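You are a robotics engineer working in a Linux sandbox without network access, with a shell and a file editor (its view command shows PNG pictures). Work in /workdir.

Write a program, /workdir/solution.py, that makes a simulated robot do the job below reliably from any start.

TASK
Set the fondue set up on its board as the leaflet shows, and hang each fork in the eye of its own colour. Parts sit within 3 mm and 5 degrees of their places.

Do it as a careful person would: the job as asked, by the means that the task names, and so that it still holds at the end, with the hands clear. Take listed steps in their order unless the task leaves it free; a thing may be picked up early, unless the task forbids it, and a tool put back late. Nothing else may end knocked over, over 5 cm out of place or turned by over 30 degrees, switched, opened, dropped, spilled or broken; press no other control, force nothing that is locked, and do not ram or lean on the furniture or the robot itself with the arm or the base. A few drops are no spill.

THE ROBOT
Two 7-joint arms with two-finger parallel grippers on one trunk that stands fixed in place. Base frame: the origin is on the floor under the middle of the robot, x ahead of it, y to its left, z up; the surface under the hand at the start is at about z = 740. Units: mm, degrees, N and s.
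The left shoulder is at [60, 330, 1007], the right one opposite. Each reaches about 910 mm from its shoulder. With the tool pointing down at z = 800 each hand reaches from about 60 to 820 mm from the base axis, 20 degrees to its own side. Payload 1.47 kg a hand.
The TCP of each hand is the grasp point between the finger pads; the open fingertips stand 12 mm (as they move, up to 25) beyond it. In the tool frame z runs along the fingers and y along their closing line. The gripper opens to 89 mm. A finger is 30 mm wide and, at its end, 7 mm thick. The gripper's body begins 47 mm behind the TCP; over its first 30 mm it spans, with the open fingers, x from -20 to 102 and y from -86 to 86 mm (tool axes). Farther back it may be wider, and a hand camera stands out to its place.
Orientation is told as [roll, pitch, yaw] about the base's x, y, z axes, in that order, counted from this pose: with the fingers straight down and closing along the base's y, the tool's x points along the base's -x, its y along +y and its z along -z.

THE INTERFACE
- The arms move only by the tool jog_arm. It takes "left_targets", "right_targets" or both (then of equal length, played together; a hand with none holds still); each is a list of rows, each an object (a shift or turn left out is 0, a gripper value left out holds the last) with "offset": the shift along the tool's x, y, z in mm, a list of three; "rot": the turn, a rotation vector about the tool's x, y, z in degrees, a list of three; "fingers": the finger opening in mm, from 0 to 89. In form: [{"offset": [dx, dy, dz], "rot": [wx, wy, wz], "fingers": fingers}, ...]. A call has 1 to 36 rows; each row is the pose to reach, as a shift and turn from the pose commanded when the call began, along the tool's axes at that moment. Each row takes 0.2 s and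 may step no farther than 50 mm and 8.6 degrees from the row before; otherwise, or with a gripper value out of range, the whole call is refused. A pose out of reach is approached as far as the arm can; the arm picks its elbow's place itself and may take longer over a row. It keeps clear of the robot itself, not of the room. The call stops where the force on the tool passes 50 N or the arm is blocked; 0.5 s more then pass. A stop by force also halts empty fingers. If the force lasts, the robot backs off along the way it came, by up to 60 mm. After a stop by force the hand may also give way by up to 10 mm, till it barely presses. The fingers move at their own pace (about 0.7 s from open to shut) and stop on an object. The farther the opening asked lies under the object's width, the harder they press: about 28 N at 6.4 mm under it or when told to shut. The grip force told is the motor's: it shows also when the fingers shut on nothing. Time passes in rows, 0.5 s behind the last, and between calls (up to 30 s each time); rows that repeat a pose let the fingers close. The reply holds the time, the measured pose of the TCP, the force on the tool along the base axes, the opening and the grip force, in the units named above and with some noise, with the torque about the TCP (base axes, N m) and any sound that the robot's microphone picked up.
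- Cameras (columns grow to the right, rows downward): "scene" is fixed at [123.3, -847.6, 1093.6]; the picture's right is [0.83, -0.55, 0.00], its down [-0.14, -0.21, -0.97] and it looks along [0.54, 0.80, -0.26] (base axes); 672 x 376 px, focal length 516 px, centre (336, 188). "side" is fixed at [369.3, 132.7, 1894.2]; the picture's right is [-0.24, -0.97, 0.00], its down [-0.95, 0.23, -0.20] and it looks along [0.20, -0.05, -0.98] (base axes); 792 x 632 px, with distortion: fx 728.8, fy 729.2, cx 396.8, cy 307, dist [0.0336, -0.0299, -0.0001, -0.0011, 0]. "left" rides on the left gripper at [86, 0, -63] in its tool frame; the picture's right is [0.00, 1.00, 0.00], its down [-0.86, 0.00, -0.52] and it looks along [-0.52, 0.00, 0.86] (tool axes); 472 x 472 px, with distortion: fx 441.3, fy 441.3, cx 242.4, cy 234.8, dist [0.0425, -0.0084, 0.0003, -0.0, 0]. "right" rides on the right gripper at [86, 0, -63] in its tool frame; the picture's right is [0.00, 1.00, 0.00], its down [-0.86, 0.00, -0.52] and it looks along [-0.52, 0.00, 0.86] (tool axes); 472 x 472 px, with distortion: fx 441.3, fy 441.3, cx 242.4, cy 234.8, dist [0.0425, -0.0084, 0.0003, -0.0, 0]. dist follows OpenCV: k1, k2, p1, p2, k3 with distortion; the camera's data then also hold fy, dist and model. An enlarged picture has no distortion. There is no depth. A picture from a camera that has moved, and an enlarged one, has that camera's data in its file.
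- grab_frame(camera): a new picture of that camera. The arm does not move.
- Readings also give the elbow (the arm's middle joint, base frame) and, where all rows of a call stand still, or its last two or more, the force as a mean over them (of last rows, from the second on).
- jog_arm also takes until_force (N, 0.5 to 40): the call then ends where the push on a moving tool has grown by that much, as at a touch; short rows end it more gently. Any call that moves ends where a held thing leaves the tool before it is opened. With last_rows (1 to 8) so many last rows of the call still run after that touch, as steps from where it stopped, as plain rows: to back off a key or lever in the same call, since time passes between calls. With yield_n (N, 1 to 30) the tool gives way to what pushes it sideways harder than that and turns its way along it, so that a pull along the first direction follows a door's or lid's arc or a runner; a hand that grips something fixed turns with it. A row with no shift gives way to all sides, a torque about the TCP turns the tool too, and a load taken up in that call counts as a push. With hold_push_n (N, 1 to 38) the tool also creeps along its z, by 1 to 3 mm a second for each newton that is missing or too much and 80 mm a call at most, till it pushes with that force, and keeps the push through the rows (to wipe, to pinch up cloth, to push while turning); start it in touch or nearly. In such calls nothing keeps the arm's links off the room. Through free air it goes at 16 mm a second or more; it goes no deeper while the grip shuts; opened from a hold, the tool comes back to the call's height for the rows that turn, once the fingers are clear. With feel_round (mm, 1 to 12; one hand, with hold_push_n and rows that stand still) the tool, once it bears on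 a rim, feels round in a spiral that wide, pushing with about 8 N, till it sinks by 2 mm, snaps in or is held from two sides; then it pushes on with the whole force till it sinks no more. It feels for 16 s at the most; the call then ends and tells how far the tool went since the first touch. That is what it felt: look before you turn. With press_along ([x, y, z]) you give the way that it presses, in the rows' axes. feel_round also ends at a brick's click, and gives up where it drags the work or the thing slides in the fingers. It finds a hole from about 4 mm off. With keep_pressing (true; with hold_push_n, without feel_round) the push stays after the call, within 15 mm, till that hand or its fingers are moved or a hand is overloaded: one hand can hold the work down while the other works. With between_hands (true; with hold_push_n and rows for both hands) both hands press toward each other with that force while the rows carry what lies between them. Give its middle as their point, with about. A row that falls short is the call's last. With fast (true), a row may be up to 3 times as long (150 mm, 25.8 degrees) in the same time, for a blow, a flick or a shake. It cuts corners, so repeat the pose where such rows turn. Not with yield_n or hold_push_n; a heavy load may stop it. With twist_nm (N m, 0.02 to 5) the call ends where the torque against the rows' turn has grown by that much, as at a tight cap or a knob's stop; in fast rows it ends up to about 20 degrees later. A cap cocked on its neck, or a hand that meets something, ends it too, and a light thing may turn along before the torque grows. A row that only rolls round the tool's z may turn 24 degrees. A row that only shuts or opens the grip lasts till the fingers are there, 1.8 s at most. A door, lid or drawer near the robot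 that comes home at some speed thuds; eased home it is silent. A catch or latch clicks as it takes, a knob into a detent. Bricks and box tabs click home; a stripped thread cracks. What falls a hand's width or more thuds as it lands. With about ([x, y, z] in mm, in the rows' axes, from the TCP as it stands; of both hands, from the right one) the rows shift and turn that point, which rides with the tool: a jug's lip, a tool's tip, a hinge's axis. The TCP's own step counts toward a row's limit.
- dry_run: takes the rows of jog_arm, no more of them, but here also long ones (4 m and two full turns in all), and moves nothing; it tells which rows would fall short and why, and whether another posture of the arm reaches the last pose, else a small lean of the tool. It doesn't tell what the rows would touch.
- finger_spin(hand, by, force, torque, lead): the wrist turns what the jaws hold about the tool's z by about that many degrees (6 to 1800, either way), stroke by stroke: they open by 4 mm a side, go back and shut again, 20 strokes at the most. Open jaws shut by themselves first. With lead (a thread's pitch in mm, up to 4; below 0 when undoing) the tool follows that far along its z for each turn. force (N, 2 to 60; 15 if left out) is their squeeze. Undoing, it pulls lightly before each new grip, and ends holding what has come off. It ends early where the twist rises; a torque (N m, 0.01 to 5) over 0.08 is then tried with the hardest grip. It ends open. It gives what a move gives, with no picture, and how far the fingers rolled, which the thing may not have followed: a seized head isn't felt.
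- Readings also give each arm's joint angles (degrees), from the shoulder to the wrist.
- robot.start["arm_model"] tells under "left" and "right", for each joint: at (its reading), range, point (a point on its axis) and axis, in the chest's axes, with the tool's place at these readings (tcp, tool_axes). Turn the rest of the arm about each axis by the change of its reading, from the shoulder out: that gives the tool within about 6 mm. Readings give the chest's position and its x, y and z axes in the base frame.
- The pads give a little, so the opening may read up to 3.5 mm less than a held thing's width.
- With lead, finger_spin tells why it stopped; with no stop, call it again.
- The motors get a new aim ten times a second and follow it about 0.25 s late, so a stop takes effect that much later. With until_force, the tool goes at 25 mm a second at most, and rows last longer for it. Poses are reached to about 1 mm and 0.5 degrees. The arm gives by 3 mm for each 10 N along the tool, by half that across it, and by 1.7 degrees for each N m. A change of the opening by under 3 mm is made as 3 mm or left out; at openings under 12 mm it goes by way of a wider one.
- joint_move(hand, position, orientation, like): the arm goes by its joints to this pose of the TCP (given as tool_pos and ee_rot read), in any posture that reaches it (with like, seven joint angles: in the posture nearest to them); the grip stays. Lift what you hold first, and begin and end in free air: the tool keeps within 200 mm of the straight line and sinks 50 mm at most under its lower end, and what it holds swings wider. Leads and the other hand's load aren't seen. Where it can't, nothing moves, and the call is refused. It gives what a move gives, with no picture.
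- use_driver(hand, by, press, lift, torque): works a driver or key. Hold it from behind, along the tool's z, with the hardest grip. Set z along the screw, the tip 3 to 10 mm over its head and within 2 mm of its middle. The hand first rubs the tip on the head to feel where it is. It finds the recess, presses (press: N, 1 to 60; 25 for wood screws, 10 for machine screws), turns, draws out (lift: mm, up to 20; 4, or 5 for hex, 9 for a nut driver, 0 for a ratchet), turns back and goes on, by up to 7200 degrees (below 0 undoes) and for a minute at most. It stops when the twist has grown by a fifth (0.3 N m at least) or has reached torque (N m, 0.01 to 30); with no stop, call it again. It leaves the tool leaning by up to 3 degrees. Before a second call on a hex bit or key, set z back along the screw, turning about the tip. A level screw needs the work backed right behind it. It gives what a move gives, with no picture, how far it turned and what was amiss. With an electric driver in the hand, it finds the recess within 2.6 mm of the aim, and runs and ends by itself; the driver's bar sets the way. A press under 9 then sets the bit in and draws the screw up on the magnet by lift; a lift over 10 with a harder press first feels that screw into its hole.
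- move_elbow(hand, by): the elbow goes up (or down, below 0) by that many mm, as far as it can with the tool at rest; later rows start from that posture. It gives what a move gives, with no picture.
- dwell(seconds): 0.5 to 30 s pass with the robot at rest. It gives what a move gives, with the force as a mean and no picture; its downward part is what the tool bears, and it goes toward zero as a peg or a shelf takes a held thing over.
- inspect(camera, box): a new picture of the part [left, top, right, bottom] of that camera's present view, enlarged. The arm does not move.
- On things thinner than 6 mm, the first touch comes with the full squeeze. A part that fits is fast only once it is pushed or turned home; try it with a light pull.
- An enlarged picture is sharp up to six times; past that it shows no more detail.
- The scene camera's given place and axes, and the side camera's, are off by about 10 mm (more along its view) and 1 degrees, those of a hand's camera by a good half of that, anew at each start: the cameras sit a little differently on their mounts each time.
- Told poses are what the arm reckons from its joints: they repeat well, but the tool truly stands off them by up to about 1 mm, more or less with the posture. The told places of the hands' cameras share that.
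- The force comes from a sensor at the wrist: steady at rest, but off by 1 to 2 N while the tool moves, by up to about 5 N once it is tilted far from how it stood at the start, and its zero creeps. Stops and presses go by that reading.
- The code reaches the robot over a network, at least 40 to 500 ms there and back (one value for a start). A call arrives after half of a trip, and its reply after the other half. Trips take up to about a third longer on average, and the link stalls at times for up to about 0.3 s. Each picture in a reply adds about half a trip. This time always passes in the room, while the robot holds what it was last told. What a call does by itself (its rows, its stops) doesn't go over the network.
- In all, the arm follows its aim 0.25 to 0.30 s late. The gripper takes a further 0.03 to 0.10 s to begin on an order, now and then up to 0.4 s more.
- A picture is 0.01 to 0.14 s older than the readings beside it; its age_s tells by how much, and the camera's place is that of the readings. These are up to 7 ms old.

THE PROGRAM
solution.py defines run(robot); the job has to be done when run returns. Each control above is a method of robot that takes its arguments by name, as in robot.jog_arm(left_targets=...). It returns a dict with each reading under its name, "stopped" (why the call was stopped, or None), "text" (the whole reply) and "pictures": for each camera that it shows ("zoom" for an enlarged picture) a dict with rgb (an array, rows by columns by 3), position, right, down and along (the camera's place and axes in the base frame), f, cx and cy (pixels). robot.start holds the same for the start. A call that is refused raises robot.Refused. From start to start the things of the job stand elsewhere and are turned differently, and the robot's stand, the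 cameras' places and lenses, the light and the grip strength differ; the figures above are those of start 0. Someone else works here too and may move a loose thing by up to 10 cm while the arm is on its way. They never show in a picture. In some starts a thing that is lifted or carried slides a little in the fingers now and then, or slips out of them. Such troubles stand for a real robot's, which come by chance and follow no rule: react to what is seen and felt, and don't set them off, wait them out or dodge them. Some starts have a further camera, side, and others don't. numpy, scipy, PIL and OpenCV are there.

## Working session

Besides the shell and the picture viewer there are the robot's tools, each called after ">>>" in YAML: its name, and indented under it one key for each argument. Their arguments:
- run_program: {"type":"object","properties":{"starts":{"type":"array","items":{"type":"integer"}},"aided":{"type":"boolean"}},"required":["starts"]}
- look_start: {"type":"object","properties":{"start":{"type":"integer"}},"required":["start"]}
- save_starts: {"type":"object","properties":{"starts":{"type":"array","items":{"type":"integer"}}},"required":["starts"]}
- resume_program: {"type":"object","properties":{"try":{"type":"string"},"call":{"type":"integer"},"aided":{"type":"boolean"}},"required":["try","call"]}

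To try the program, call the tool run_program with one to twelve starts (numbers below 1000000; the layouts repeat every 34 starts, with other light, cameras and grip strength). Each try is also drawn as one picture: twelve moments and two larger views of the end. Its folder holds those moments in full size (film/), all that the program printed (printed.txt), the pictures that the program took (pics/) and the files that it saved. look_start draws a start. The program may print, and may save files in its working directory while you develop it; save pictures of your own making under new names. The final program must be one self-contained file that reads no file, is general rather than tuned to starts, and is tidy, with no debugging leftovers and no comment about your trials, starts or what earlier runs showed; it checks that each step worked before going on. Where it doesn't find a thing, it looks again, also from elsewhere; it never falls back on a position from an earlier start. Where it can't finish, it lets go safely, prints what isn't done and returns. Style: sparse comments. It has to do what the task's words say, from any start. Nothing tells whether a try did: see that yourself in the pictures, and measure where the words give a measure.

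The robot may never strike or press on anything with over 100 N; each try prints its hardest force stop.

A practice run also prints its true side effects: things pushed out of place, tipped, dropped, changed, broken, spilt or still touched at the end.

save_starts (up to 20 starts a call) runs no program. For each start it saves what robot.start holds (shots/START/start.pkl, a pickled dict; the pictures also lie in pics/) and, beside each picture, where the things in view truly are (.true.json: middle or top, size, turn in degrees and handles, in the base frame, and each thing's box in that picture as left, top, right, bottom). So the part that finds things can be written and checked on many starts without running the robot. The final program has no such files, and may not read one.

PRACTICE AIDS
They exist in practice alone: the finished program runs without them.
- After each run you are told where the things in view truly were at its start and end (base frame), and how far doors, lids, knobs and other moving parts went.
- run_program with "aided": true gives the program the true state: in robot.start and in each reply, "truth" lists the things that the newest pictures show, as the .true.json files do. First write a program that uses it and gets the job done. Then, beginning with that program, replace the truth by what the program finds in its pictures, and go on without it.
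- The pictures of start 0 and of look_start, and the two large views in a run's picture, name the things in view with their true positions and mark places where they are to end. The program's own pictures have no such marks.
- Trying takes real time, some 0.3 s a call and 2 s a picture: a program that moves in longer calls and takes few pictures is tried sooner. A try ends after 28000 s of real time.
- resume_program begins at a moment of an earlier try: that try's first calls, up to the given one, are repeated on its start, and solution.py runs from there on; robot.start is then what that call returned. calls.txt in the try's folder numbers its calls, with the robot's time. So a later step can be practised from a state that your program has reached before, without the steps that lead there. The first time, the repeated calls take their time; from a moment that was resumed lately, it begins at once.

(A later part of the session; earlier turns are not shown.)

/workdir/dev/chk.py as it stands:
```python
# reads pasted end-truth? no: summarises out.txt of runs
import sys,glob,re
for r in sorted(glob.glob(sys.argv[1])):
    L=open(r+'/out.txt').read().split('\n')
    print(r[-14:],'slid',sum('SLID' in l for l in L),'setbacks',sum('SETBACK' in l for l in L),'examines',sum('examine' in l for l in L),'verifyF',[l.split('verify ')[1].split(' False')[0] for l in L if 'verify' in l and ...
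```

>>> run_program:
  starts: [85,86,87,88,89,90]
  aided: true

```text
start 85: the program ran to its end; ended at 987 s after 452 calls; force stops 0; side effects: none; picture: runs/027_start85/film.png
truly, at the start (base frame, mm): fondue board middle [579.0, 37.0, 812.0], turned -90.0 degrees; stove leg middle [671.0, -190.0, 785.0], turned -96.0 degrees; stove leg middle [667.0, -230.0, 785.0], turned -96.0 degrees; stove leg middle [663.0, -270.0, 785.0], turned -96.0 degrees; burner bowl middle [338.0, 103.0, 753.0], turned -71.0 degrees; fuel tin middle [447.0, 136.0, 756.0], turned -169.0 degrees; burner cover middle [434.0, 42.0, 747.0], turned 112.0 degrees; burner snuffer middle [505.0, -437.0, 752.0], turned -87.0 degrees; stove ring middle [405.0, 274.0, 756.0], turned -89.0 degrees; fondue pot middle [671.0, 535.0, 775.0], turned 97.0 degrees; splash guard middle [592.0, 291.0, 753.0], turned -89.0 degrees; red fondue fork middle [443.0, -279.0, 761.0], turned -83.0 degrees; yellow fondue fork middle [430.0, -178.0, 761.0], turned -83.0 degrees; green fondue fork middle [451.0, -346.0, 761.0], turned -83.0 degrees; blue fondue fork middle [438.0, -245.0, 761.0], turned -83.0 degrees; white fondue fork middle [434.0, -211.0, 761.0], turned -83.0 degrees
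truly, at the end (base frame, mm): fondue board middle [579.0, 37.0, 812.0], turned -90.0 degrees; stove leg middle [641.0, 100.0, 800.0], turned -72.0 degrees; stove leg middle [548.0, 153.0, 800.0], turned -60.0 degrees; stove leg middle [548.0, 45.0, 800.0], turned -123.0 degrees; burner bowl middle [579.0, 99.0, 773.0], turned -51.0 degrees; fuel tin middle [579.0, 99.0, 780.0], turned -163.0 degrees; burner cover middle [579.0, 99.0, 793.0], turned 126.0 degrees; burner snuffer middle [579.0, 100.0, 806.0], turned -34.0 degrees; stove ring middle [589.0, 99.0, 834.0], turned -90.0 degrees; fondue pot middle [547.0, 98.0, 864.0], turned -89.0 degrees; splash guard middle [580.0, 100.0, 901.0], turned -108.0 degrees; red fondue fork middle [579.0, -98.0, 862.0], turned 99.0 degrees; yellow fondue fork middle [612.0, -80.0, 862.0], turned 99.0 degrees; green fondue fork middle [611.0, -45.0, 862.0], turned 132.0 degrees; blue fondue fork middle [579.0, -26.0, 862.0], turned 105.0 degrees; white fondue fork middle [549.0, -44.0, 862.0], turned 106.0 degrees
The fondue set is up.
rss 498 time 987

start 86: the program ran to its end; ended at 847 s after 433 calls; force stops 0; side effects: none; picture: runs/027_start86/film.png
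truly, at the start (base frame, mm): fondue board middle [663.0, -6.0, 812.0], turned -91.0 degrees; stove leg middle [709.0, -263.0, 785.0], turned -75.0 degrees; stove leg middle [719.0, -302.0, 785.0], turned -75.0 degrees; stove leg middle [729.0, -341.0, 785.0], turned -75.0 degrees; burner bowl middle [500.0, -18.0, 753.0], turned 176.0 degrees; fuel tin middle [414.0, -16.0, 756.0], turned -35.0 degrees; burner cover middle [489.0, -140.0, 747.0], turned -34.0 degrees; burner snuffer middle [812.0, -405.0, 752.0], turned -7.0 degrees; stove ring middle [472.0, 245.0, 756.0], turned -94.0 degrees; fondue pot middle [673.0, 507.0, 775.0], turned -159.0 degrees; splash guard middle [681.0, 283.0, 753.0], turned -100.0 degrees; red fondue fork middle [513.0, -357.0, 761.0], turned -88.0 degrees; yellow fondue fork middle [509.0, -255.0, 761.0], turned -88.0 degrees; green fondue fork middle [515.0, -425.0, 761.0], turned -88.0 degrees; blue fondue fork middle [511.0, -323.0, 761.0], turned -88.0 degrees; white fondue fork middle [510.0, -289.0, 761.0], turned -88.0 degrees
truly, at the end (base frame, mm): fondue board middle [663.0, -6.0, 812.0], turned -91.0 degrees; stove leg middle [631.0, 3.0, 800.0], turned -80.0 degrees; stove leg middle [725.0, 55.0, 800.0], turned 12.0 degrees; stove leg middle [633.0, 110.0, 800.0], turned -36.0 degrees; burner bowl middle [664.0, 56.0, 773.0], turned -169.0 degrees; fuel tin middle [664.0, 56.0, 780.0], turned -15.0 degrees; burner cover middle [664.0, 56.0, 793.0], turned -41.0 degrees; burner snuffer middle [665.0, 56.0, 806.0], turned 31.0 degrees; stove ring middle [673.0, 56.0, 834.0], turned -91.0 degrees; fondue pot middle [632.0, 56.0, 864.0], turned -90.0 degrees; splash guard middle [665.0, 56.0, 901.0], turned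 -120.0 degrees; red fondue fork middle [661.0, -142.0, 862.0], turned 122.0 degrees; yellow fondue fork middle [692.0, -123.0, 862.0], turned 93.0 degrees; green fondue fork middle [693.0, -88.0, 862.0], turned 96.0 degrees; blue fondue fork middle [662.0, -69.0, 862.0], turned 128.0 degrees; white fondue fork middle [631.0, -86.0, 862.0], turned 113.0 degrees
The fondue set is up.
rss 497 time 847

start 87: the program ran to its end; ended at 957 s after 460 calls; force stops 0; side effects: none; picture: runs/027_start87/film.png
truly, at the start (base frame, mm): fondue board middle [681.0, -61.0, 812.0], turned -90.0 degrees; stove leg middle [715.0, -285.0, 785.0], turned -90.0 degrees; stove leg middle [715.0, -325.0, 785.0], turned -90.0 degrees; stove leg middle [715.0, -365.0, 785.0], turned -90.0 degrees; burner bowl middle [536.0, 70.0, 753.0], turned 77.0 degrees; fuel tin middle [485.0, -230.0, 756.0], turned -4.0 degrees; burner cover middle [517.0, -134.0, 747.0], turned 125.0 degrees; burner snuffer middle [703.0, -482.0, 752.0], turned 6.0 degrees; stove ring middle [508.0, 222.0, 756.0], turned -77.0 degrees; fondue pot middle [611.0, 402.0, 775.0], turned -81.0 degrees; splash guard middle [679.0, 218.0, 753.0], turned -4.0 degrees; red fondue fork middle [565.0, -417.0, 761.0], turned -88.0 degrees; yellow fondue fork middle [562.0, -315.0, 761.0], turned -88.0 degrees; green fondue fork middle [568.0, -485.0, 761.0], turned -88.0 degrees; blue fondue fork middle [564.0, -383.0, 761.0], turned -88.0 degrees; white fondue fork middle [563.0, -349.0, 761.0], turned -88.0 degrees
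truly, at the end (base frame, mm): fondue board middle [681.0, -61.0, 812.0], turned -90.0 degrees; stove leg middle [650.0, -52.0, 800.0], turned -128.0 degrees; stove leg middle [651.0, 55.0, 800.0], turned -57.0 degrees; stove leg middle [743.0, 1.0, 800.0], turned -61.0 degrees; burner bowl middle [681.0, 1.0, 773.0], turned 77.0 degrees; fuel tin middle [682.0, 1.0, 780.0], turned 23.0 degrees; burner cover middle [681.0, 1.0, 793.0], turned 112.0 degrees; burner snuffer middle [682.0, 1.0, 806.0], turned 46.0 degrees; stove ring middle [691.0, 1.0, 834.0], turned -90.0 degrees; fondue pot middle [650.0, 1.0, 864.0], turned -89.0 degrees; splash guard middle [681.0, 0.0, 901.0], turned -18.0 degrees; red fondue fork middle [682.0, -197.0, 862.0], turned 87.0 degrees; yellow fondue fork middle [714.0, -178.0, 862.0], turned 118.0 degrees; green fondue fork middle [713.0, -143.0, 862.0], turned 91.0 degrees; blue fondue fork middle [682.0, -125.0, 862.0], turned 109.0 degrees; white fondue fork middle [650.0, -141.0, 862.0], turned 107.0 degrees
The fondue set is up.
rss 494 time 957

start 88: the program ran to its end; ended at 829 s after 486 calls; force stops 0; side effects: none; picture: runs/027_start88/film.png
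truly, at the start (base frame, mm): fondue board middle [630.0, 43.0, 812.0], turned -87.0 degrees; stove leg middle [701.0, -176.0, 785.0], turned -74.0 degrees; stove leg middle [712.0, -214.0, 785.0], turned -74.0 degrees; stove leg middle [724.0, -253.0, 785.0], turned -74.0 degrees; burner bowl middle [398.0, 140.0, 753.0], turned 45.0 degrees; fuel tin middle [490.0, 55.0, 756.0], turned 77.0 degrees; burner cover middle [477.0, -101.0, 747.0], turned 50.0 degrees; burner snuffer middle [862.0, -252.0, 752.0], turned 56.0 degrees; stove ring middle [440.0, 310.0, 756.0], turned -63.0 degrees; fondue pot middle [749.0, 517.0, 775.0], turned 111.0 degrees; splash guard middle [635.0, 316.0, 753.0], turned -97.0 degrees; red fondue fork middle [554.0, -324.0, 761.0], turned -87.0 degrees; yellow fondue fork middle [550.0, -222.0, 761.0], turned -87.0 degrees; green fondue fork middle [558.0, -392.0, 761.0], turned -87.0 degrees; blue fondue fork middle [553.0, -290.0, 761.0], turned -87.0 degrees; white fondue fork middle [551.0, -256.0, 761.0], turned -87.0 degrees
truly, at the end (base frame, mm): fondue board middle [630.0, 43.0, 812.0], turned -87.0 degrees; stove leg middle [594.0, 157.0, 800.0], turned -45.0 degrees; stove leg middle [689.0, 108.0, 800.0], turned -49.0 degrees; stove leg middle [599.0, 50.0, 800.0], turned -75.0 degrees; burner bowl middle [627.0, 105.0, 773.0], turned 53.0 degrees; fuel tin middle [627.0, 104.0, 780.0], turned 87.0 degrees; burner cover middle [628.0, 105.0, 793.0], turned 14.0 degrees; burner snuffer middle [628.0, 105.0, 806.0], turned 86.0 degrees; stove ring middle [637.0, 106.0, 834.0], turned -87.0 degrees; fondue pot middle [595.0, 103.0, 864.0], turned -86.0 degrees; splash guard middle [627.0, 105.0, 901.0], turned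 -57.0 degrees; red fondue fork middle [637.0, -92.0, 862.0], turned 113.0 degrees; yellow fondue fork middle [669.0, -73.0, 862.0], turned 128.0 degrees; green fondue fork middle [666.0, -37.0, 862.0], turned 101.0 degrees; blue fondue fork middle [634.0, -21.0, 862.0], turned 118.0 degrees; white fondue fork middle [604.0, -41.0, 862.0], turned 118.0 degrees
[126]   SETBACK look snuffer in pick: the fingers closed to 0 mm 
[141]   found snuffer loose rel [431.5 150.3 -54. ] lean 0.0 yaw 87.2 err[ 0.3 -2.7 -0. ] 
The fondue set is up.
rss 494 time 829

start 89: the program ran to its end; ended at 749 s after 447 calls; force stops 0; side effects: none; picture: runs/027_start89/film.png
truly, at the start (base frame, mm): fondue board middle [525.0, -57.0, 812.0], turned -85.0 degrees; stove leg middle [662.0, -286.0, 785.0], turned -85.0 degrees; stove leg middle [665.0, -325.0, 785.0], turned -85.0 degrees; stove leg middle [669.0, -365.0, 785.0], turned -85.0 degrees; burner bowl middle [351.0, 89.0, 753.0], turned -2.0 degrees; fuel tin middle [320.0, -307.0, 756.0], turned 128.0 degrees; burner cover middle [369.0, -143.0, 747.0], turned -100.0 degrees; burner snuffer middle [710.0, -482.0, 752.0], turned 102.0 degrees; stove ring middle [419.0, 208.0, 756.0], turned -91.0 degrees; fondue pot middle [561.0, 395.0, 775.0], turned -59.0 degrees; splash guard middle [581.0, 192.0, 753.0], turned -89.0 degrees; red fondue fork middle [466.0, -416.0, 761.0], turned -92.0 degrees; yellow fondue fork middle [469.0, -315.0, 761.0], turned -92.0 degrees; green fondue fork middle [463.0, -484.0, 761.0], turned -92.0 degrees; blue fondue fork middle [467.0, -382.0, 761.0], turned -92.0 degrees; white fondue fork middle [468.0, -349.0, 761.0], turned -92.0 degrees
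truly, at the end (base frame, mm): fondue board middle [525.0, -57.0, 812.0], turned -85.0 degrees; stove leg middle [493.0, -51.0, 800.0], turned -27.0 degrees; stove leg middle [484.0, 56.0, 800.0], turned -43.0 degrees; stove leg middle [581.0, 10.0, 800.0], turned -49.0 degrees; burner bowl middle [519.0, 5.0, 773.0], turned 3.0 degrees; fuel tin middle [520.0, 4.0, 780.0], turned 160.0 degrees; burner cover middle [520.0, 4.0, 793.0], turned -109.0 degrees; burner snuffer middle [520.0, 5.0, 806.0], turned 151.0 degrees; stove ring middle [529.0, 6.0, 834.0], turned -86.0 degrees; fondue pot middle [489.0, 3.0, 865.0], turned -85.0 degrees; splash guard middle [520.0, 4.0, 902.0], turned -110.0 degrees; red fondue fork middle [537.0, -193.0, 862.0], turned 121.0 degrees; yellow fondue fork middle [566.0, -172.0, 862.0], turned 107.0 degrees; green fondue fork middle [564.0, -138.0, 862.0], turned 96.0 degrees; blue fondue fork middle [531.0, -121.0, 862.0], turned 129.0 degrees; white fondue fork middle [500.0, -140.0, 862.0], turned 144.0 degrees
The fondue set is up.
rss 492 time 749

start 90: the program ran to its end; ended at 914 s after 470 calls; force stops 0; side effects: none; picture: runs/027_start90/film.png
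truly, at the start (base frame, mm): fondue board middle [714.0, 43.0, 812.0], turned 93.0 degrees; stove leg middle [766.0, -170.0, 785.0], turned -93.0 degrees; stove leg middle [764.0, -210.0, 785.0], turned -93.0 degrees; stove leg middle [762.0, -249.0, 785.0], turned -93.0 degrees; burner bowl middle [476.0, 121.0, 753.0], turned 97.0 degrees; fuel tin middle [556.0, -61.0, 756.0], turned -39.0 degrees; burner cover middle [461.0, 4.0, 747.0], turned 139.0 degrees; burner snuffer middle [813.0, -418.0, 752.0], turned 24.0 degrees; stove ring middle [516.0, 289.0, 756.0], turned -94.0 degrees; fondue pot middle [701.0, 523.0, 775.0], turned -159.0 degrees; splash guard middle [721.0, 291.0, 753.0], turned -85.0 degrees; red fondue fork middle [621.0, -310.0, 761.0], turned -88.0 degrees; yellow fondue fork middle [618.0, -208.0, 761.0], turned -88.0 degrees; green fondue fork middle [623.0, -378.0, 761.0], turned -88.0 degrees; blue fondue fork middle [620.0, -276.0, 761.0], turned -88.0 degrees; white fondue fork middle [619.0, -242.0, 761.0], turned -88.0 degrees
truly, at the end (base frame, mm): fondue board middle [714.0, 43.0, 812.0], turned 93.0 degrees; stove leg middle [745.0, 35.0, 800.0], turned -18.0 degrees; stove leg middle [750.0, -72.0, 800.0], turned -52.0 degrees; stove leg middle [655.0, -23.0, 800.0], turned -72.0 degrees; burner bowl middle [717.0, -20.0, 773.0], turned 126.0 degrees; fuel tin middle [717.0, -19.0, 780.0], turned -29.0 degrees; burner cover middle [717.0, -18.0, 793.0], turned 150.0 degrees; burner snuffer middle [718.0, -19.0, 806.0], turned 55.0 degrees; stove ring middle [722.0, -28.0, 834.0], turned -147.0 degrees; fondue pot middle [747.0, -18.0, 864.0], turned 92.0 degrees; splash guard middle [716.0, -18.0, 901.0], turned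 -109.0 degrees; red fondue fork middle [707.0, 178.0, 862.0], turned 128.0 degrees; yellow fondue fork middle [677.0, 159.0, 862.0], turned 113.0 degrees; green fondue fork middle [680.0, 123.0, 862.0], turned 111.0 degrees; blue fondue fork middle [710.0, 107.0, 862.0], turned 108.0 degrees; white fondue fork middle [741.0, 126.0, 862.0], turned 124.0 degrees
The fondue set is up.
rss 490 time 914
```

```bash
cd /workdir; python dev/chk.py 'runs/027*'; sed -n 1,60p runs/027_start88/out.txt | cut -c1-170
```

```text
ns/027_start85 slid 1 setbacks 0 examines 1 verifyF []
ns/027_start86 slid 1 setbacks 0 examines 1 verifyF []
ns/027_start87 slid 2 setbacks 0 examines 2 verifyF ['burner bowl']
ns/027_start88 slid 2 setbacks 1 examines 4 verifyF ['leg 1', 'yellow fork']
ns/027_start89 slid 1 setbacks 0 examines 1 verifyF []
ns/027_start90 slid 2 setbacks 0 examines 4 verifyF ['burner bowl', 'white fork']
[26 36s] board found [636.4 -54.8 740. ] -87.2 err[ 1.2  2.1 -0. ] 0.82/1.00 0.74/1.00 0.78/1.00 0.70/1.00
[41 64s] mount right [ 0.9  0.5 -6.9  0.   0.1 -0.3] err[ 1.4 -1.5 -0. ] 0.83/1.00 0.86/1.00 0.75/1.00 0.82/1.00 0.86/1.00
[59 92s] mount left [ 7.   2.6  0.2  0.1 -0.5  0.2] err[-0.  -0.9 -0. ] 0.86/1.00 0.83/1.00 0.81/1.00 0.76/1.00 0.84/1.00 0.87/0.94
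[59 92s] brink [np.float64(332.0) leaflet [781.8 126.8] missing [] 
[59 92s] burner bowl left tilt 0 margin 29
[63 126s]   confirm 0.85/0.84 err[ 0.3 -1.1  0. ]
[65 128s]   confirm 0.83/0.82 err[-0.6 -0.7  0. ]
[68 134s]   picked gap 56.1 force 27.7
[70 139s]   sight 0.81/0.76 0.81/0.76 0.48/1.00 held moved [ 0.1 -0.   1.  -0.   0.  -0. ]  board [-0.9  0.4] -0.0 err[-1.  -0.5  0. ]
[72 141s]   sight 0.74/0.78 0.73/0.78 0.25/1.00 held moved [ 0.4 -0.2  0.3 -0.1 -0.1 -0. ]  board [-1.3  0.6] -0.0 err[-1.5 -0.3  0. ]
[74 145s]   lower 1.2 [0.3, 0.2, -0.1]
[77 148s]   verify burner bowl True 0.70/1.00 0.78/0.84 0.80/0.84 [0.2 0.1 0. ] err[ 0.6 -1.2 -0. ]
[77 148s] fuel tin left tilt 0 margin 30
[81 154s]   confirm 0.89/0.92 err[-0.2 -0.4  0. ]
[83 155s]   confirm 0.89/0.87 err[-0.2 -0.3  0. ]
[86 161s]   picked gap 45.6 force 28.5
[88 165s]   sight 0.90/1.00 0.90/1.00 0.54/1.00 held moved [-0.4  0.2  0.8  0.1  0.3  0. ]  board [-0.7  0. ] -0.3 err[-1.5 -0.9  0. ]
[90 167s]   sight 0.91/1.00 0.91/1.00 0.43/1.00 held moved [-0.1  0.  -0.   0.   0.1  0. ]  board [-0.6  0.1] -0.3 err[-1.5 -0.9  0. ]
[92 174s]   lower 1.0 [-0.1, 0.3, 0.5]
[95 177s]   verify fuel tin True 0.71/1.00 0.88/1.00 0.89/1.00 [ 1.2  0.  -0. ] err[ 0.5 -1.1 -0. ]
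[95 177s] burner cover left tilt 12 margin 30
[100 184s]   confirm 0.93/1.00 err[ 0.1 -0.1  0. ]
[102 186s]   confirm 0.85/1.00 err[0.  0.5 0. ]
[105 192s]   picked gap 57.1 force 27.9
[107 197s]   sight 0.66/0.68 0.66/0.68 0.69/1.00 held moved [ 0.2 -0.3  1.2 -0.6 -0.4 -0. ]  board [-0.3  0.4] -0.1 err[-0.7 -0.5  0. ]
[109 199s]   sight 0.62/0.98 0.62/0.98 0.63/1.00 held moved [ 0.1 -0.2  0.4 -0.5 -0.2 -0. ]  board [-0.2  0.3] -0.2 err[-0.7 -0.6  0. ]
[111 204s]   lower 1.6 [0.3, 0.5, 0.2]
[114 207s]   verify burner cover True 0.77/1.00 0.85/1.00 0.85/1.00 [ 0.6  0.2 -0. ] err[-0.3 -0.5 -0. ]
[114 207s] snuffer right tilt 24 margin 25
[121 218s]   confirm 0.62/0.92 err[ 1.5 -2.1  0. ]
[123 220s]   confirm 0.68/0.89 err[ 0.9 -1.9  0. ]
[126 226s]   SETBACK look snuffer in pick: the fingers closed to 0 mm 
[141 248s]   examine snuffer 8 [ 806. -321.  753.] e0.77 p0.94 lean 0 err[ 0.3 -2.7 -0. ] 
[141 248s]   found snuffer loose rel [431.5 150.3 -54. ] lean 0.0 yaw 87.2 err[ 0.3 -2.7 -0. ] 
[141 248s] snuffer right tilt 12 margin 30
[147 259s]   confirm 0.79/0.86 err[ 0.2 -2.3  0. ]
[149 261s]   confirm 0.81/0.90 err[-0.1 -2.   0. ]
[152 266s]   picked gap 15.6 force 27.7
[155 274s]   sight 0.65/0.99 0.66/0.99 0.59/1.00 held moved [-0.9  0.1  0.3  0.   0.3  0. ]  board [ 0.7 -0.4] 0.2 err[ 1.2 -1.2  0. ]
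[157 276s]   sight 0.66/0.98 0.64/0.98 0.49/1.00 held moved [-0.1 -0.1 -0.1 -0.   0.2 -0. ]  board [ 0.6 -0.5] 0.2 err[ 1.1 -1.3  0. ]
[159 282s]   lower -0.0 [0.4, 0.1, 0.4]
[162 284s]   verify snuffer True 0.73/1.00 0.84/0.71 0.83/0.71 [0.2 1.3 0. ] err[ 0.7 -1.  -0. ]
[162 284s] leg 1 right tilt 24 margin 21
[167 291s]   confirm 0.92/0.61 err[ 1.1 -1.8  0. ]
[169 292s]   confirm 0.83/0.74 err[ 0.8 -2.2  0. ]
[172 298s]   picked gap 11.9 force 27.9
[175 305s]   sight 0.45/1.00 0.45/1.00 0.69/1.00 held moved [ 0.1 -0.1  0.3  0.2 -0.4  0. ]  board [ 0.3 -0.4] 0.1 err[ 0.6 -1.4  0. ]
[177 307s]   sight 0.38/1.00 0.38/0.99 0.61/1.00 held moved [-0.   0.1  0.   0.1 -0.   0. ]  board [ 0.4 -0.5] 0.1 err[ 0.7 -1.5  0. ]
[179 314s]   lower 0.4 [0.8, -0.3, 0.3]
[182 317s]   verify leg 1 False 0.70/1.00 0.54/0.43 0.55/0.49 False 
[189 326s]   examine leg 1 1 [689. 107. 795.] e0.49 p0.98 lean 0 err[ 0.9 -1.2 -0. ] 
[189 326s]   found leg 1 sits rel [-0.   0.8  0. ] lean 0.0 yaw 112.0 err[ 1.2 -0.9  0. ] 
[189 326s] leg 2 right tilt 12 margin 30
[194 335s]   confirm 0.81/0.97 err[ 0.8 -1.4  0. ]
[196 337s]   confirm 0.79/0.97 err[ 1.  -1.1  0. ]
[199 342s]   picked gap 11.9 force 28.2
[202 351s]   sight 0.60/1.00 0.60/1.00 0.63/1.00 held moved [-0.3 -0.1  0.7  0.1 -0.2 -0. ]  board [ 0.5 -0.2] 0.1 err[ 0.9 -1.   0. ]
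[204 353s]   sight 0.46/1.00 0.46/1.00 0.56/1.00 held moved [-0.1 -0.1 -0.  -0.   0.  -0. ]  board [ 0.3 -0.3] 0.1 err[ 0.8 -1.1  0. ]
[206 360s]   lower 0.8 [0.3, -0.4, 0.4]
[209 363s]   verify leg 2 True 0.63/1.00 0.66/0.88 0.67/0.88 [-0.1  0.2  0. ] err[ 0.1 -0.7 -0. ]
```

>>> run_program:
  starts: [80,81,84,91,92,93]
  aided: true

```text
start 80: the program ran to its end; ended at 847 s after 501 calls; force stops 0; side effects: none; picture: runs/028_start80/film.png
truly, at the start (base frame, mm): fondue board middle [660.0, 50.0, 812.0], turned -90.0 degrees; stove leg middle [703.0, -191.0, 785.0], turned -88.0 degrees; stove leg middle [704.0, -231.0, 785.0], turned -88.0 degrees; stove leg middle [705.0, -271.0, 785.0], turned -88.0 degrees; burner bowl middle [494.0, 113.0, 753.0], turned 41.0 degrees; fuel tin middle [482.0, 14.0, 756.0], turned -123.0 degrees; burner cover middle [513.0, -89.0, 747.0], turned -169.0 degrees; burner snuffer middle [866.0, -232.0, 752.0], turned 147.0 degrees; stove ring middle [492.0, 298.0, 756.0], turned -77.0 degrees; fondue pot middle [561.0, 507.0, 775.0], turned 123.0 degrees; splash guard middle [669.0, 314.0, 753.0], turned -90.0 degrees; red fondue fork middle [479.0, -296.0, 761.0], turned -92.0 degrees; yellow fondue fork middle [483.0, -194.0, 761.0], turned -92.0 degrees; green fondue fork middle [477.0, -364.0, 761.0], turned -92.0 degrees; blue fondue fork middle [481.0, -262.0, 761.0], turned -92.0 degrees; white fondue fork middle [482.0, -228.0, 761.0], turned -92.0 degrees
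truly, at the end (base frame, mm): fondue board middle [660.0, 50.0, 812.0], turned -90.0 degrees; stove leg middle [629.0, 166.0, 800.0], turned -59.0 degrees; stove leg middle [722.0, 111.0, 800.0], turned -63.0 degrees; stove leg middle [629.0, 58.0, 800.0], turned -90.0 degrees; burner bowl middle [660.0, 112.0, 773.0], turned 48.0 degrees; fuel tin middle [661.0, 111.0, 780.0], turned -96.0 degrees; burner cover middle [661.0, 112.0, 793.0], turned -146.0 degrees; burner snuffer middle [660.0, 112.0, 806.0], turned 176.0 degrees; stove ring middle [670.0, 112.0, 834.0], turned -90.0 degrees; fondue pot middle [629.0, 111.0, 865.0], turned -90.0 degrees; splash guard middle [661.0, 111.0, 902.0], turned -109.0 degrees; red fondue fork middle [661.0, -86.0, 862.0], turned 112.0 degrees; yellow fondue fork middle [692.0, -68.0, 862.0], turned 128.0 degrees; green fondue fork middle [691.0, -33.0, 862.0], turned 130.0 degrees; blue fondue fork middle [660.0, -15.0, 862.0], turned 103.0 degrees; white fondue fork middle [630.0, -32.0, 862.0], turned 133.0 degrees
[88]    [stopped] left the tool moved [19. 11. 46.] gap 0.8
[88]   SETBACK look fuel_tin in transfer: slip 
[112]   found fuel tin loose rel [ 134.2 -196.2  -24. ] lean 0.0 yaw 90.6 err[ 0.5 -0.4 -0. ] 
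[458]    [stopped] left the tool moved [ 9.  1. 62.] gap 0.0
[458]   SETBACK look purple_fork in transfer: slip 
[473]   found purple fork loose rel [ 262.3 -206.7 -159. ] lean 90.0 yaw 88.7  
The fondue set is up.
rss 495 time 847

start 81: the program ran to its end; ended at 1018 s after 478 calls; force stops 0; side effects: none; picture: runs/028_start81/film.png
truly, at the start (base frame, mm): fondue board middle [660.0, -50.0, 812.0], turned -90.0 degrees; stove leg middle [757.0, -279.0, 785.0], turned -100.0 degrees; stove leg middle [750.0, -318.0, 785.0], turned -100.0 degrees; stove leg middle [742.0, -357.0, 785.0], turned -100.0 degrees; burner bowl middle [464.0, 79.0, 753.0], turned -122.0 degrees; fuel tin middle [528.0, -197.0, 756.0], turned 92.0 degrees; burner cover middle [435.0, -153.0, 747.0], turned 155.0 degrees; burner snuffer middle [605.0, -509.0, 752.0], turned -169.0 degrees; stove ring middle [529.0, 233.0, 756.0], turned -90.0 degrees; fondue pot middle [833.0, 451.0, 775.0], turned 155.0 degrees; splash guard middle [711.0, 204.0, 753.0], turned -91.0 degrees; red fondue fork middle [578.0, -366.0, 761.0], turned -85.0 degrees; yellow fondue fork middle [569.0, -265.0, 761.0], turned -85.0 degrees; green fondue fork middle [583.0, -434.0, 761.0], turned -85.0 degrees; blue fondue fork middle [575.0, -332.0, 761.0], turned -85.0 degrees; white fondue fork middle [572.0, -299.0, 761.0], turned -85.0 degrees
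truly, at the end (base frame, mm): fondue board middle [660.0, -50.0, 812.0], turned -90.0 degrees; stove leg middle [629.0, -42.0, 800.0], turned -138.0 degrees; stove leg middle [629.0, 66.0, 800.0], turned -96.0 degrees; stove leg middle [722.0, 12.0, 800.0], turned -125.0 degrees; burner bowl middle [660.0, 12.0, 773.0], turned -118.0 degrees; fuel tin middle [660.0, 11.0, 780.0], turned 83.0 degrees; burner cover middle [661.0, 12.0, 793.0], turned -168.0 degrees; burner snuffer middle [661.0, 12.0, 806.0], turned -121.0 degrees; stove ring middle [670.0, 12.0, 834.0], turned -90.0 degrees; fondue pot middle [630.0, 12.0, 864.0], turned -89.0 degrees; splash guard middle [660.0, 11.0, 901.0], turned -107.0 degrees; red fondue fork middle [660.0, -187.0, 862.0], turned 104.0 degrees; yellow fondue fork middle [691.0, -168.0, 862.0], turned 119.0 degrees; green fondue fork middle [692.0, -133.0, 862.0], turned 92.0 degrees; blue fondue fork middle [660.0, -114.0, 862.0], turned 110.0 degrees; white fondue fork middle [628.0, -133.0, 862.0], turned 95.0 degrees
[104]   SETBACK look burner_cover in pick: the fingers met something 7 mm short of it 
[118]   found burner cover loose rel [ 121.  -201.2  -46. ] lean 0.0 yaw 89.9 err[-3.6 -0.8 -0. ] 
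[255]   set down pot [640. 420. 740.] lean 0
[267]   found pot loose rel [  27.  -410.5  -90. ] lean 0.0 yaw -102.5 err[-0.9 -0.7 -0. ] 
The fondue set is up.
rss 495 time 1018

start 84: the program ran to its end; ended at 867 s after 471 calls; force stops 0; side effects: none; picture: runs/028_start84/film.png
truly, at the start (base frame, mm): fondue board middle [642.0, -5.0, 812.0], turned -91.0 degrees; stove leg middle [681.0, -218.0, 785.0], turned -87.0 degrees; stove leg middle [683.0, -258.0, 785.0], turned -87.0 degrees; stove leg middle [686.0, -298.0, 785.0], turned -87.0 degrees; burner bowl middle [471.0, -138.0, 753.0], turned -21.0 degrees; fuel tin middle [358.0, -11.0, 756.0], turned -151.0 degrees; burner cover middle [442.0, 22.0, 747.0], turned 84.0 degrees; burner snuffer middle [662.0, -388.0, 752.0], turned 35.0 degrees; stove ring middle [467.0, 201.0, 756.0], turned -88.0 degrees; fondue pot middle [617.0, 474.0, 775.0], turned 66.0 degrees; splash guard middle [654.0, 239.0, 753.0], turned -91.0 degrees; red fondue fork middle [505.0, -338.0, 761.0], turned -95.0 degrees; yellow fondue fork middle [514.0, -237.0, 761.0], turned -95.0 degrees; green fondue fork middle [499.0, -406.0, 761.0], turned -95.0 degrees; blue fondue fork middle [508.0, -305.0, 761.0], turned -95.0 degrees; white fondue fork middle [511.0, -271.0, 761.0], turned -95.0 degrees
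truly, at the end (base frame, mm): fondue board middle [642.0, -5.0, 812.0], turned -91.0 degrees; stove leg middle [612.0, 111.0, 800.0], turned -88.0 degrees; stove leg middle [611.0, 4.0, 800.0], turned -122.0 degrees; stove leg middle [705.0, 56.0, 800.0], turned -89.0 degrees; burner bowl middle [643.0, 56.0, 773.0], turned -27.0 degrees; fuel tin middle [643.0, 56.0, 780.0], turned -127.0 degrees; burner cover middle [644.0, 57.0, 793.0], turned 97.0 degrees; burner snuffer middle [644.0, 57.0, 806.0], turned 74.0 degrees; stove ring middle [652.0, 57.0, 834.0], turned -91.0 degrees; fondue pot middle [611.0, 56.0, 864.0], turned -90.0 degrees; splash guard middle [643.0, 56.0, 901.0], turned -107.0 degrees; red fondue fork middle [640.0, -141.0, 862.0], turned 123.0 degrees; yellow fondue fork middle [671.0, -124.0, 862.0], turned 124.0 degrees; green fondue fork middle [672.0, -89.0, 862.0], turned 127.0 degrees; blue fondue fork middle [641.0, -70.0, 862.0], turned 99.0 degrees; white fondue fork middle [610.0, -87.0, 862.0], turned 114.0 degrees
[224]   SETBACK look pot in confirm: it is not as it was 0.05/0.55
[236]   found pot loose rel [ 123.1 -430.1  -90. ] lean 0.0 yaw 157.5 err[0.3 0.6 0. ] 
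The fondue set is up.
rss 492 time 867

start 91: the program ran to its end; ended at 769 s after 468 calls; force stops 0; side effects: none; picture: runs/028_start91/film.png
truly, at the start (base frame, mm): fondue board middle [610.0, 50.0, 812.0], turned -90.0 degrees; stove leg middle [677.0, -178.0, 785.0], turned -69.0 degrees; stove leg middle [691.0, -215.0, 785.0], turned -69.0 degrees; stove leg middle [705.0, -253.0, 785.0], turned -69.0 degrees; burner bowl middle [451.0, 85.0, 753.0], turned -33.0 degrees; fuel tin middle [393.0, -111.0, 756.0], turned 37.0 degrees; burner cover middle [446.0, -21.0, 747.0], turned -168.0 degrees; burner snuffer middle [868.0, -295.0, 752.0], turned 108.0 degrees; stove ring middle [426.0, 297.0, 756.0], turned -81.0 degrees; fondue pot middle [586.0, 496.0, 775.0], turned -73.0 degrees; splash guard middle [595.0, 304.0, 753.0], turned -83.0 degrees; red fondue fork middle [474.0, -288.0, 761.0], turned -85.0 degrees; yellow fondue fork middle [465.0, -186.0, 761.0], turned -85.0 degrees; green fondue fork middle [480.0, -355.0, 761.0], turned -85.0 degrees; blue fondue fork middle [471.0, -254.0, 761.0], turned -85.0 degrees; white fondue fork middle [468.0, -220.0, 761.0], turned -85.0 degrees
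truly, at the end (base frame, mm): fondue board middle [610.0, 50.0, 812.0], turned -90.0 degrees; stove leg middle [579.0, 166.0, 800.0], turned -39.0 degrees; stove leg middle [672.0, 112.0, 800.0], turned -14.0 degrees; stove leg middle [579.0, 58.0, 800.0], turned -69.0 degrees; burner bowl middle [610.0, 112.0, 773.0], turned -23.0 degrees; fuel tin middle [610.0, 112.0, 780.0], turned 68.0 degrees; burner cover middle [611.0, 112.0, 793.0], turned -147.0 degrees; burner snuffer middle [610.0, 112.0, 806.0], turned 144.0 degrees; stove ring middle [620.0, 112.0, 834.0], turned -90.0 degrees; fondue pot middle [579.0, 111.0, 864.0], turned -89.0 degrees; splash guard middle [611.0, 113.0, 901.0], turned -102.0 degrees; red fondue fork middle [610.0, -86.0, 862.0], turned 99.0 degrees; yellow fondue fork middle [641.0, -68.0, 862.0], turned 129.0 degrees; green fondue fork middle [641.0, -33.0, 862.0], turned 132.0 degrees; blue fondue fork middle [610.0, -13.0, 862.0], turned 105.0 degrees; white fondue fork middle [579.0, -32.0, 862.0], turned 105.0 degrees
The fondue set is up.
rss 499 time 769

start 92: the program ran to its end; ended at 820 s after 420 calls; force stops 0; side effects: none; picture: runs/028_start92/film.png
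truly, at the start (base frame, mm): fondue board middle [590.0, -5.0, 812.0], turned -89.0 degrees; stove leg middle [705.0, -243.0, 785.0], turned -84.0 degrees; stove leg middle [709.0, -283.0, 785.0], turned -84.0 degrees; stove leg middle [713.0, -323.0, 785.0], turned -84.0 degrees; burner bowl middle [413.0, 81.0, 753.0], turned 56.0 degrees; fuel tin middle [408.0, -65.0, 756.0], turned 85.0 degrees; burner cover middle [404.0, -174.0, 747.0], turned 38.0 degrees; burner snuffer middle [777.0, -478.0, 752.0], turned 157.0 degrees; stove ring middle [420.0, 231.0, 756.0], turned -93.0 degrees; fondue pot middle [618.0, 493.0, 775.0], turned -131.0 degrees; splash guard middle [642.0, 249.0, 753.0], turned -84.0 degrees; red fondue fork middle [554.0, -346.0, 761.0], turned -99.0 degrees; yellow fondue fork middle [569.0, -246.0, 761.0], turned -99.0 degrees; green fondue fork middle [543.0, -414.0, 761.0], turned -99.0 degrees; blue fondue fork middle [559.0, -313.0, 761.0], turned -99.0 degrees; white fondue fork middle [564.0, -279.0, 761.0], turned -99.0 degrees
truly, at the end (base frame, mm): fondue board middle [590.0, -5.0, 812.0], turned -89.0 degrees; stove leg middle [558.0, 4.0, 800.0], turned -59.0 degrees; stove leg middle [650.0, 59.0, 800.0], turned -115.0 degrees; stove leg middle [557.0, 112.0, 800.0], turned -43.0 degrees; burner bowl middle [588.0, 57.0, 773.0], turned 63.0 degrees; fuel tin middle [588.0, 57.0, 780.0], turned 106.0 degrees; burner cover middle [589.0, 57.0, 793.0], turned 66.0 degrees; burner snuffer middle [590.0, 58.0, 806.0], turned -124.0 degrees; stove ring middle [598.0, 59.0, 834.0], turned -89.0 degrees; fondue pot middle [557.0, 58.0, 864.0], turned -89.0 degrees; splash guard middle [588.0, 58.0, 902.0], turned -103.0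 degrees; red fondue fork middle [592.0, -141.0, 862.0], turned 110.0 degrees; yellow fondue fork middle [622.0, -122.0, 862.0], turned 125.0 degrees; green fondue fork middle [621.0, -86.0, 862.0], turned 98.0 degrees; blue fondue fork middle [590.0, -69.0, 862.0], turned 131.0 degrees; white fondue fork middle [559.0, -87.0, 862.0], turned 131.0 degrees
The fondue set is up.
rss 489 time 820

start 93: the program ran to its end; ended at 944 s after 564 calls; force stops 0; side effects: none; picture: runs/028_start93/film.png
truly, at the start (base frame, mm): fondue board middle [560.0, 0.0, 812.0], turned -90.0 degrees; stove leg middle [634.0, -245.0, 785.0], turned -100.0 degrees; stove leg middle [628.0, -284.0, 785.0], turned -100.0 degrees; stove leg middle [621.0, -324.0, 785.0], turned -100.0 degrees; burner bowl middle [354.0, 17.0, 753.0], turned -11.0 degrees; fuel tin middle [346.0, 127.0, 756.0], turned -89.0 degrees; burner cover middle [418.0, -159.0, 747.0], turned -89.0 degrees; burner snuffer middle [717.0, -391.0, 752.0], turned -59.0 degrees; stove ring middle [430.0, 244.0, 756.0], turned -94.0 degrees; fondue pot middle [521.0, 472.0, 775.0], turned -84.0 degrees; splash guard middle [615.0, 294.0, 753.0], turned -71.0 degrees; red fondue fork middle [463.0, -331.0, 761.0], turned -83.0 degrees; yellow fondue fork middle [451.0, -230.0, 761.0], turned -83.0 degrees; green fondue fork middle [472.0, -399.0, 761.0], turned -83.0 degrees; blue fondue fork middle [459.0, -297.0, 761.0], turned -83.0 degrees; white fondue fork middle [455.0, -264.0, 761.0], turned -83.0 degrees
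truly, at the end (base frame, mm): fondue board middle [560.0, 0.0, 812.0], turned -90.0 degrees; stove leg middle [529.0, 8.0, 800.0], turned -146.0 degrees; stove leg middle [529.0, 115.0, 800.0], turned -61.0 degrees; stove leg middle [622.0, 62.0, 800.0], turned -66.0 degrees; burner bowl middle [560.0, 63.0, 773.0], turned 8.0 degrees; fuel tin middle [561.0, 62.0, 780.0], turned -82.0 degrees; burner cover middle [561.0, 62.0, 793.0], turned -123.0 degrees; burner snuffer middle [561.0, 62.0, 806.0], turned -15.0 degrees; stove ring middle [570.0, 62.0, 834.0], turned -90.0 degrees; fondue pot middle [530.0, 60.0, 864.0], turned -90.0 degrees; splash guard middle [561.0, 62.0, 901.0], turned -96.0 degrees; red fondue fork middle [560.0, -136.0, 862.0], turned 126.0 degrees; yellow fondue fork middle [592.0, -118.0, 862.0], turned 97.0 degrees; green fondue fork middle [592.0, -82.0, 862.0], turned 130.0 degrees; blue fondue fork middle [560.0, -65.0, 862.0], turned 133.0 degrees; white fondue fork middle [529.0, -82.0, 862.0], turned 103.0 degrees
[189]    [stopped] left the tool moved [ 5. 30. 65.] gap 0.0
[189]   SETBACK look leg_3 in transfer: slip 
[202]   found leg 3 loose rel [252.9 106.6 -15. ] lean 0.0 yaw 90.3 err[-0.1  1.2 -0. ] 
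[236]    [stopped] left the tool moved [  83. -111.  113.] gap 0.0
[236]   SETBACK look stove_ring in transfer: slip 
[249]   found stove ring loose rel [ -84.  -127.2  -76.5] lean 16.3 yaw 23.1 err[ 2.   0.8 -3.5] 
[256]   SETBACK look stove_ring in confirm: it is not as it was 0.36/0.87
[268]   found stove ring loose rel [ -83.8 -127.2  -76.5] lean 16.4 yaw 23.0 err[ 2.1  0.6 -3.5] 
[323]   found pot loose rel [ 1.3  1.4 -0. ] lean 0.0 yaw -4.3 err[ 0.7 -1.   1. ] 
[489]    [stopped] left the tool moved [162. 191. 204.] gap 0.0
[489]   SETBACK hover red_fork in lower: it slipped out 
The fondue set is up.
rss 493 time 944
```

```bash
cd /workdir; python dev/chk.py 'runs/028*'; sed -n 20,45p runs/028_start81/out.txt | cut -c1-170; grep -n -A32 'stove ring left\|stove ring right' runs/028_start93/out.txt | cut -c1-190 | head -60
```

```text
ns/028_start80 slid 0 setbacks 2 examines 3 verifyF []
ns/028_start81 slid 2 setbacks 1 examines 3 verifyF []
ns/028_start84 slid 1 setbacks 1 examines 2 verifyF []
ns/028_start91 slid 1 setbacks 0 examines 2 verifyF ['leg 1']
ns/028_start92 slid 1 setbacks 0 examines 1 verifyF []
ns/028_start93 slid 2 setbacks 4 examines 6 verifyF []
[96 211s]   verify fuel tin True 0.71/1.00 0.97/1.00 0.97/1.00 [0.5 0.4 0. ] err[-1.1 -0.1 -0. ]
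[96 211s] burner cover left tilt 12 margin 30
[100 217s]   confirm 0.94/0.98 err[-1.2  0.2  0. ]
[102 220s]   confirm 0.90/0.99 err[-1.5  0.6  0. ]
[104 225s]   SETBACK look burner_cover in pick: the fingers met something 7 mm short of it 
[118 253s]   examine burner cover 4 [ 459. -109.  744.] e0.79 p0.95 lean 0 err[-3.6 -0.8 -0. ] 
[118 253s]   found burner cover loose rel [ 121.  -201.2  -46. ] lean 0.0 yaw 89.9 err[-3.6 -0.8 -0. ] 
[118 253s] burner cover left tilt 12 margin 30
[124 266s]   confirm 0.94/1.00 err[-1.6  0.1 -0. ]
[126 268s]   confirm 0.89/0.99 err[-1.9  0.3  0. ]
[129 276s]   picked gap 58.1 force 28.2
[131 281s]   sight 0.70/0.83 0.70/0.83 0.63/1.00 held moved [-0.  -0.1  1.3 -0.3 -0.1 -0. ]  board [-0.2 -0. ] -0.3 err[-2.4 -0.5  0. ]
[133 284s]   sight 0.66/0.96 0.66/0.96 0.49/1.00 held moved [ 0.  -0.   0.1 -0.  -0.   0. ]  board [-0.1 -0.3] -0.3 err[-2.3 -0.8  0. ]
[135 290s]   lower 1.7 [-0.4, -0.3, 0.2]
[138 294s]   verify burner cover True 0.74/1.00 0.91/1.00 0.91/1.00 [0.5 0.  0. ] err[-1.5  0.  -0. ]
[138 294s] snuffer right tilt 12 margin 30
[144 306s]   confirm 0.82/0.88 err[-0.7  0.5  0. ]
[146 308s]   confirm 0.77/0.89 err[-1.   0.7  0. ]
[149 315s]   picked gap 15.8 force 28.1
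[152 325s]   sight 0.65/1.00 0.64/1.00 0.64/1.00 held moved [ 0.3 -0.   0.5 -0.1 -0.2  0. ]  board [1.5 0.6] 0.2 err[0.8 0.1 0. ]
[154 328s]   sight 0.66/1.00 0.67/1.00 0.57/1.00 held moved [ 0.   0.   0.  -0.  -0.1  0. ]  board [1.4 0.6] 0.2 err[0.7 0.1 0. ]
[156 334s]   lower 0.3 [0.2, 0.3, 0.3]
[159 337s]   verify snuffer True 0.75/1.00 0.84/0.71 0.84/0.71 [-0.4  0.7  0. ] err[-1.8 -0.1 -0. ]
[159 337s] leg 1 right tilt 12 margin 28
[164 346s]   confirm 0.82/0.97 err[ 0.2 -0.1  0. ]
[166 348s]   confirm 0.83/0.96 err[ 0.4 -0.1  0. ]
69:[223 379s] stove ring left tilt 0 margin 30
70-[229 391s]   confirm 0.61/0.94 err[0.8 0.3 0. ]
71-[231 394s]   confirm 0.51/0.92 err[ 1.  -0.1  0. ]
72-[234 400s]   picked gap 14.0 force 21.9
73-[236 404s]    [stopped] left the tool moved [  83. -111.  113.] gap 0.0
74-[236 404s]   SETBACK look stove_ring in transfer: slip 
75-[249 424s]   examine stove ring 3 [435. 147. 758.] e0.72 p0.80 lean 16 err[ 2.   0.8 -3.5] 
76-[249 424s]   found stove ring loose rel [ -84.  -127.2  -76.5] lean 16.3 yaw 23.1 err[ 2.   0.8 -3.5] 
77:[249 424s] stove ring left tilt 16 margin 30
78-[254 435s]   confirm 0.64/0.64 err[ 1.9  1.9 -3.5]
79-[256 437s]   SETBACK look stove_ring in confirm: it is not as it was 0.36/0.87
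80-[268 456s]   examine stove ring 4 [434. 146. 758.] e0.70 p0.86 lean 16 err[ 2.1  0.6 -3.5] 
81-[268 456s]   found stove ring loose rel [ -83.8 -127.2  -76.5] lean 16.4 yaw 23.0 err[ 2.1  0.6 -3.5] 
82:[268 456s] stove ring right tilt 16 margin 30
83-[275 473s]   confirm 0.62/0.90 err[ 1.7  2.1 -3.5]
84-[277 476s]   confirm 0.49/0.88 err[ 1.6  1.6 -3.5]
85-[280 481s]   picked gap 14.0 force 22.0
86-[284 489s]   sight 0.52/0.87 0.53/0.87 0.57/1.00 held moved [-0.5  0.2  2.3 -0.2  1.1  0.8]  board [-1.  1.] 0.5 err[ 0.5  1.2 -0. ]
87-[286 491s]   sight 0.49/0.74 0.49/0.74 0.50/1.00 held moved [ 0.1  0.  -0.  -0.  -0.3  0.1]  board [-1.2  0.8] 0.5 err[ 0.4  1.  -0. ]
88-[288 496s]   lower 0.6 [-0.3, 0.5, -1.5]
89-[291 500s]   verify stove ring True 0.72/1.00 0.59/0.88 0.59/0.88 [-0.9 -0.4 -0. ] err[ 0.3  1.1 -0. ]
90-[291 500s] pot left tilt 18 margin 30
91-[297 508s]   confirm 0.95/0.82 err[ 0.3  0.3 -0. ]
92-[299 510s]   confirm 0.92/0.67 err[ 0.2  0.1 -0. ]
93-[302 517s]   picked gap 7.6 force 22.1
94-[305 525s]   sight 0.55/0.24 0.57/0.24 0.55/1.00 held moved [ 2.4  3.1  2.7  1.9  1.7 -3.9] SLID board [-0.5 -0. ] -0.0 err[-0.5  0.2 -0. ]
95-[307 527s]   sight 0.60/0.26 0.62/0.27 0.62/1.00 held moved [-0.1 -0.1  0.1 -0.2  0.1  0. ]  board [-0.6 -0.2] -0.1 err[-0.7 -0.  -0. ]
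96-[312 535s]   witness moved [-0.7 -0.8 -0.9  0.9 -0.2  4.5] err rel board [-1.7 -0.4  0.4] tilt 1/0.8 yaw -4.5 0.68/1.00
97-[314 541s]   lower -0.7 [-0.3, 0.2, -2.3]
98-[323 558s]   examine pot 1 [531.  62. 878.] e0.93 p0.71 lean 0 err[ 0.7 -1.   1. ] 
99-[323 558s]   found pot loose rel [ 1.3  1.4 -0. ] lean 0.0 yaw -4.3 err[ 0.7 -1.   1. ] 
100-[323 558s] pot left tilt 18 margin 30
101-[328 566s]   confirm 0.95/0.78 err[ 0.4 -0.7  1. ]
102-[330 568s]   confirm 0.88/0.81 err[-0. -1.  1.]
103-[333 574s]   picked gap 7.6 force 21.6
104-[335 577s]   sight 0.58/0.33 0.62/0.30 0.54/1.00 held moved [ 3.3 -1.6 -1.7 -0.8  0.6 -4. ] SLID board [-0.6 -0.4] -0.1 err[-0.8 -0.2 -0. ]
105-[337 580s]   sight 0.65/0.31 0.69/0.27 0.69/1.00 held moved [ 0.2  0.  -0.7 -0.  -0.1 -0.3]  board [-0.6 -0.5] -0.1 err[-0.8 -0.3 -0. ]
106-[343 588s]   witness moved [-1.4 -1.8  2.3  1.2  0.2  0.9] err rel board [ 1.2 -0.4 -0. ] tilt 1/1.0 yaw 0.2 0.62/1.00
107-[345 594s]   lower -0.6 [0.0, -0.2, -2.1]
108-[354 610s]   examine pot 1 [531.  62. 878.] e0.93 p0.70 lean 0 err[ 0.7 -0.   1. ] 
109-[354 610s]   found pot sits rel [ 0.5  1.8 -0. ] lean 0.0 yaw 0.1 err[0.4 0.4 1. ] 
110-[354 610s] splash guard left tilt 0 margin 30
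111-[359 619s]   confirm 0.78/0.93 err[0.4 1.  0. ]
112-[361 621s]   confirm 0.75/0.84 err[0.4 0.5 0. ]
113-[364 627s]   picked gap 77.8 force 22.2
114-[367 634s]   sight 0.59/0.87 0.61/0.87 0.67/1.00 held moved [-0.  -0.1 -0.2 -0.1 -0.2 -0. ]  board [-0.7 -0.1] -0.2 err[-1.3  0.1 -0. ]
```

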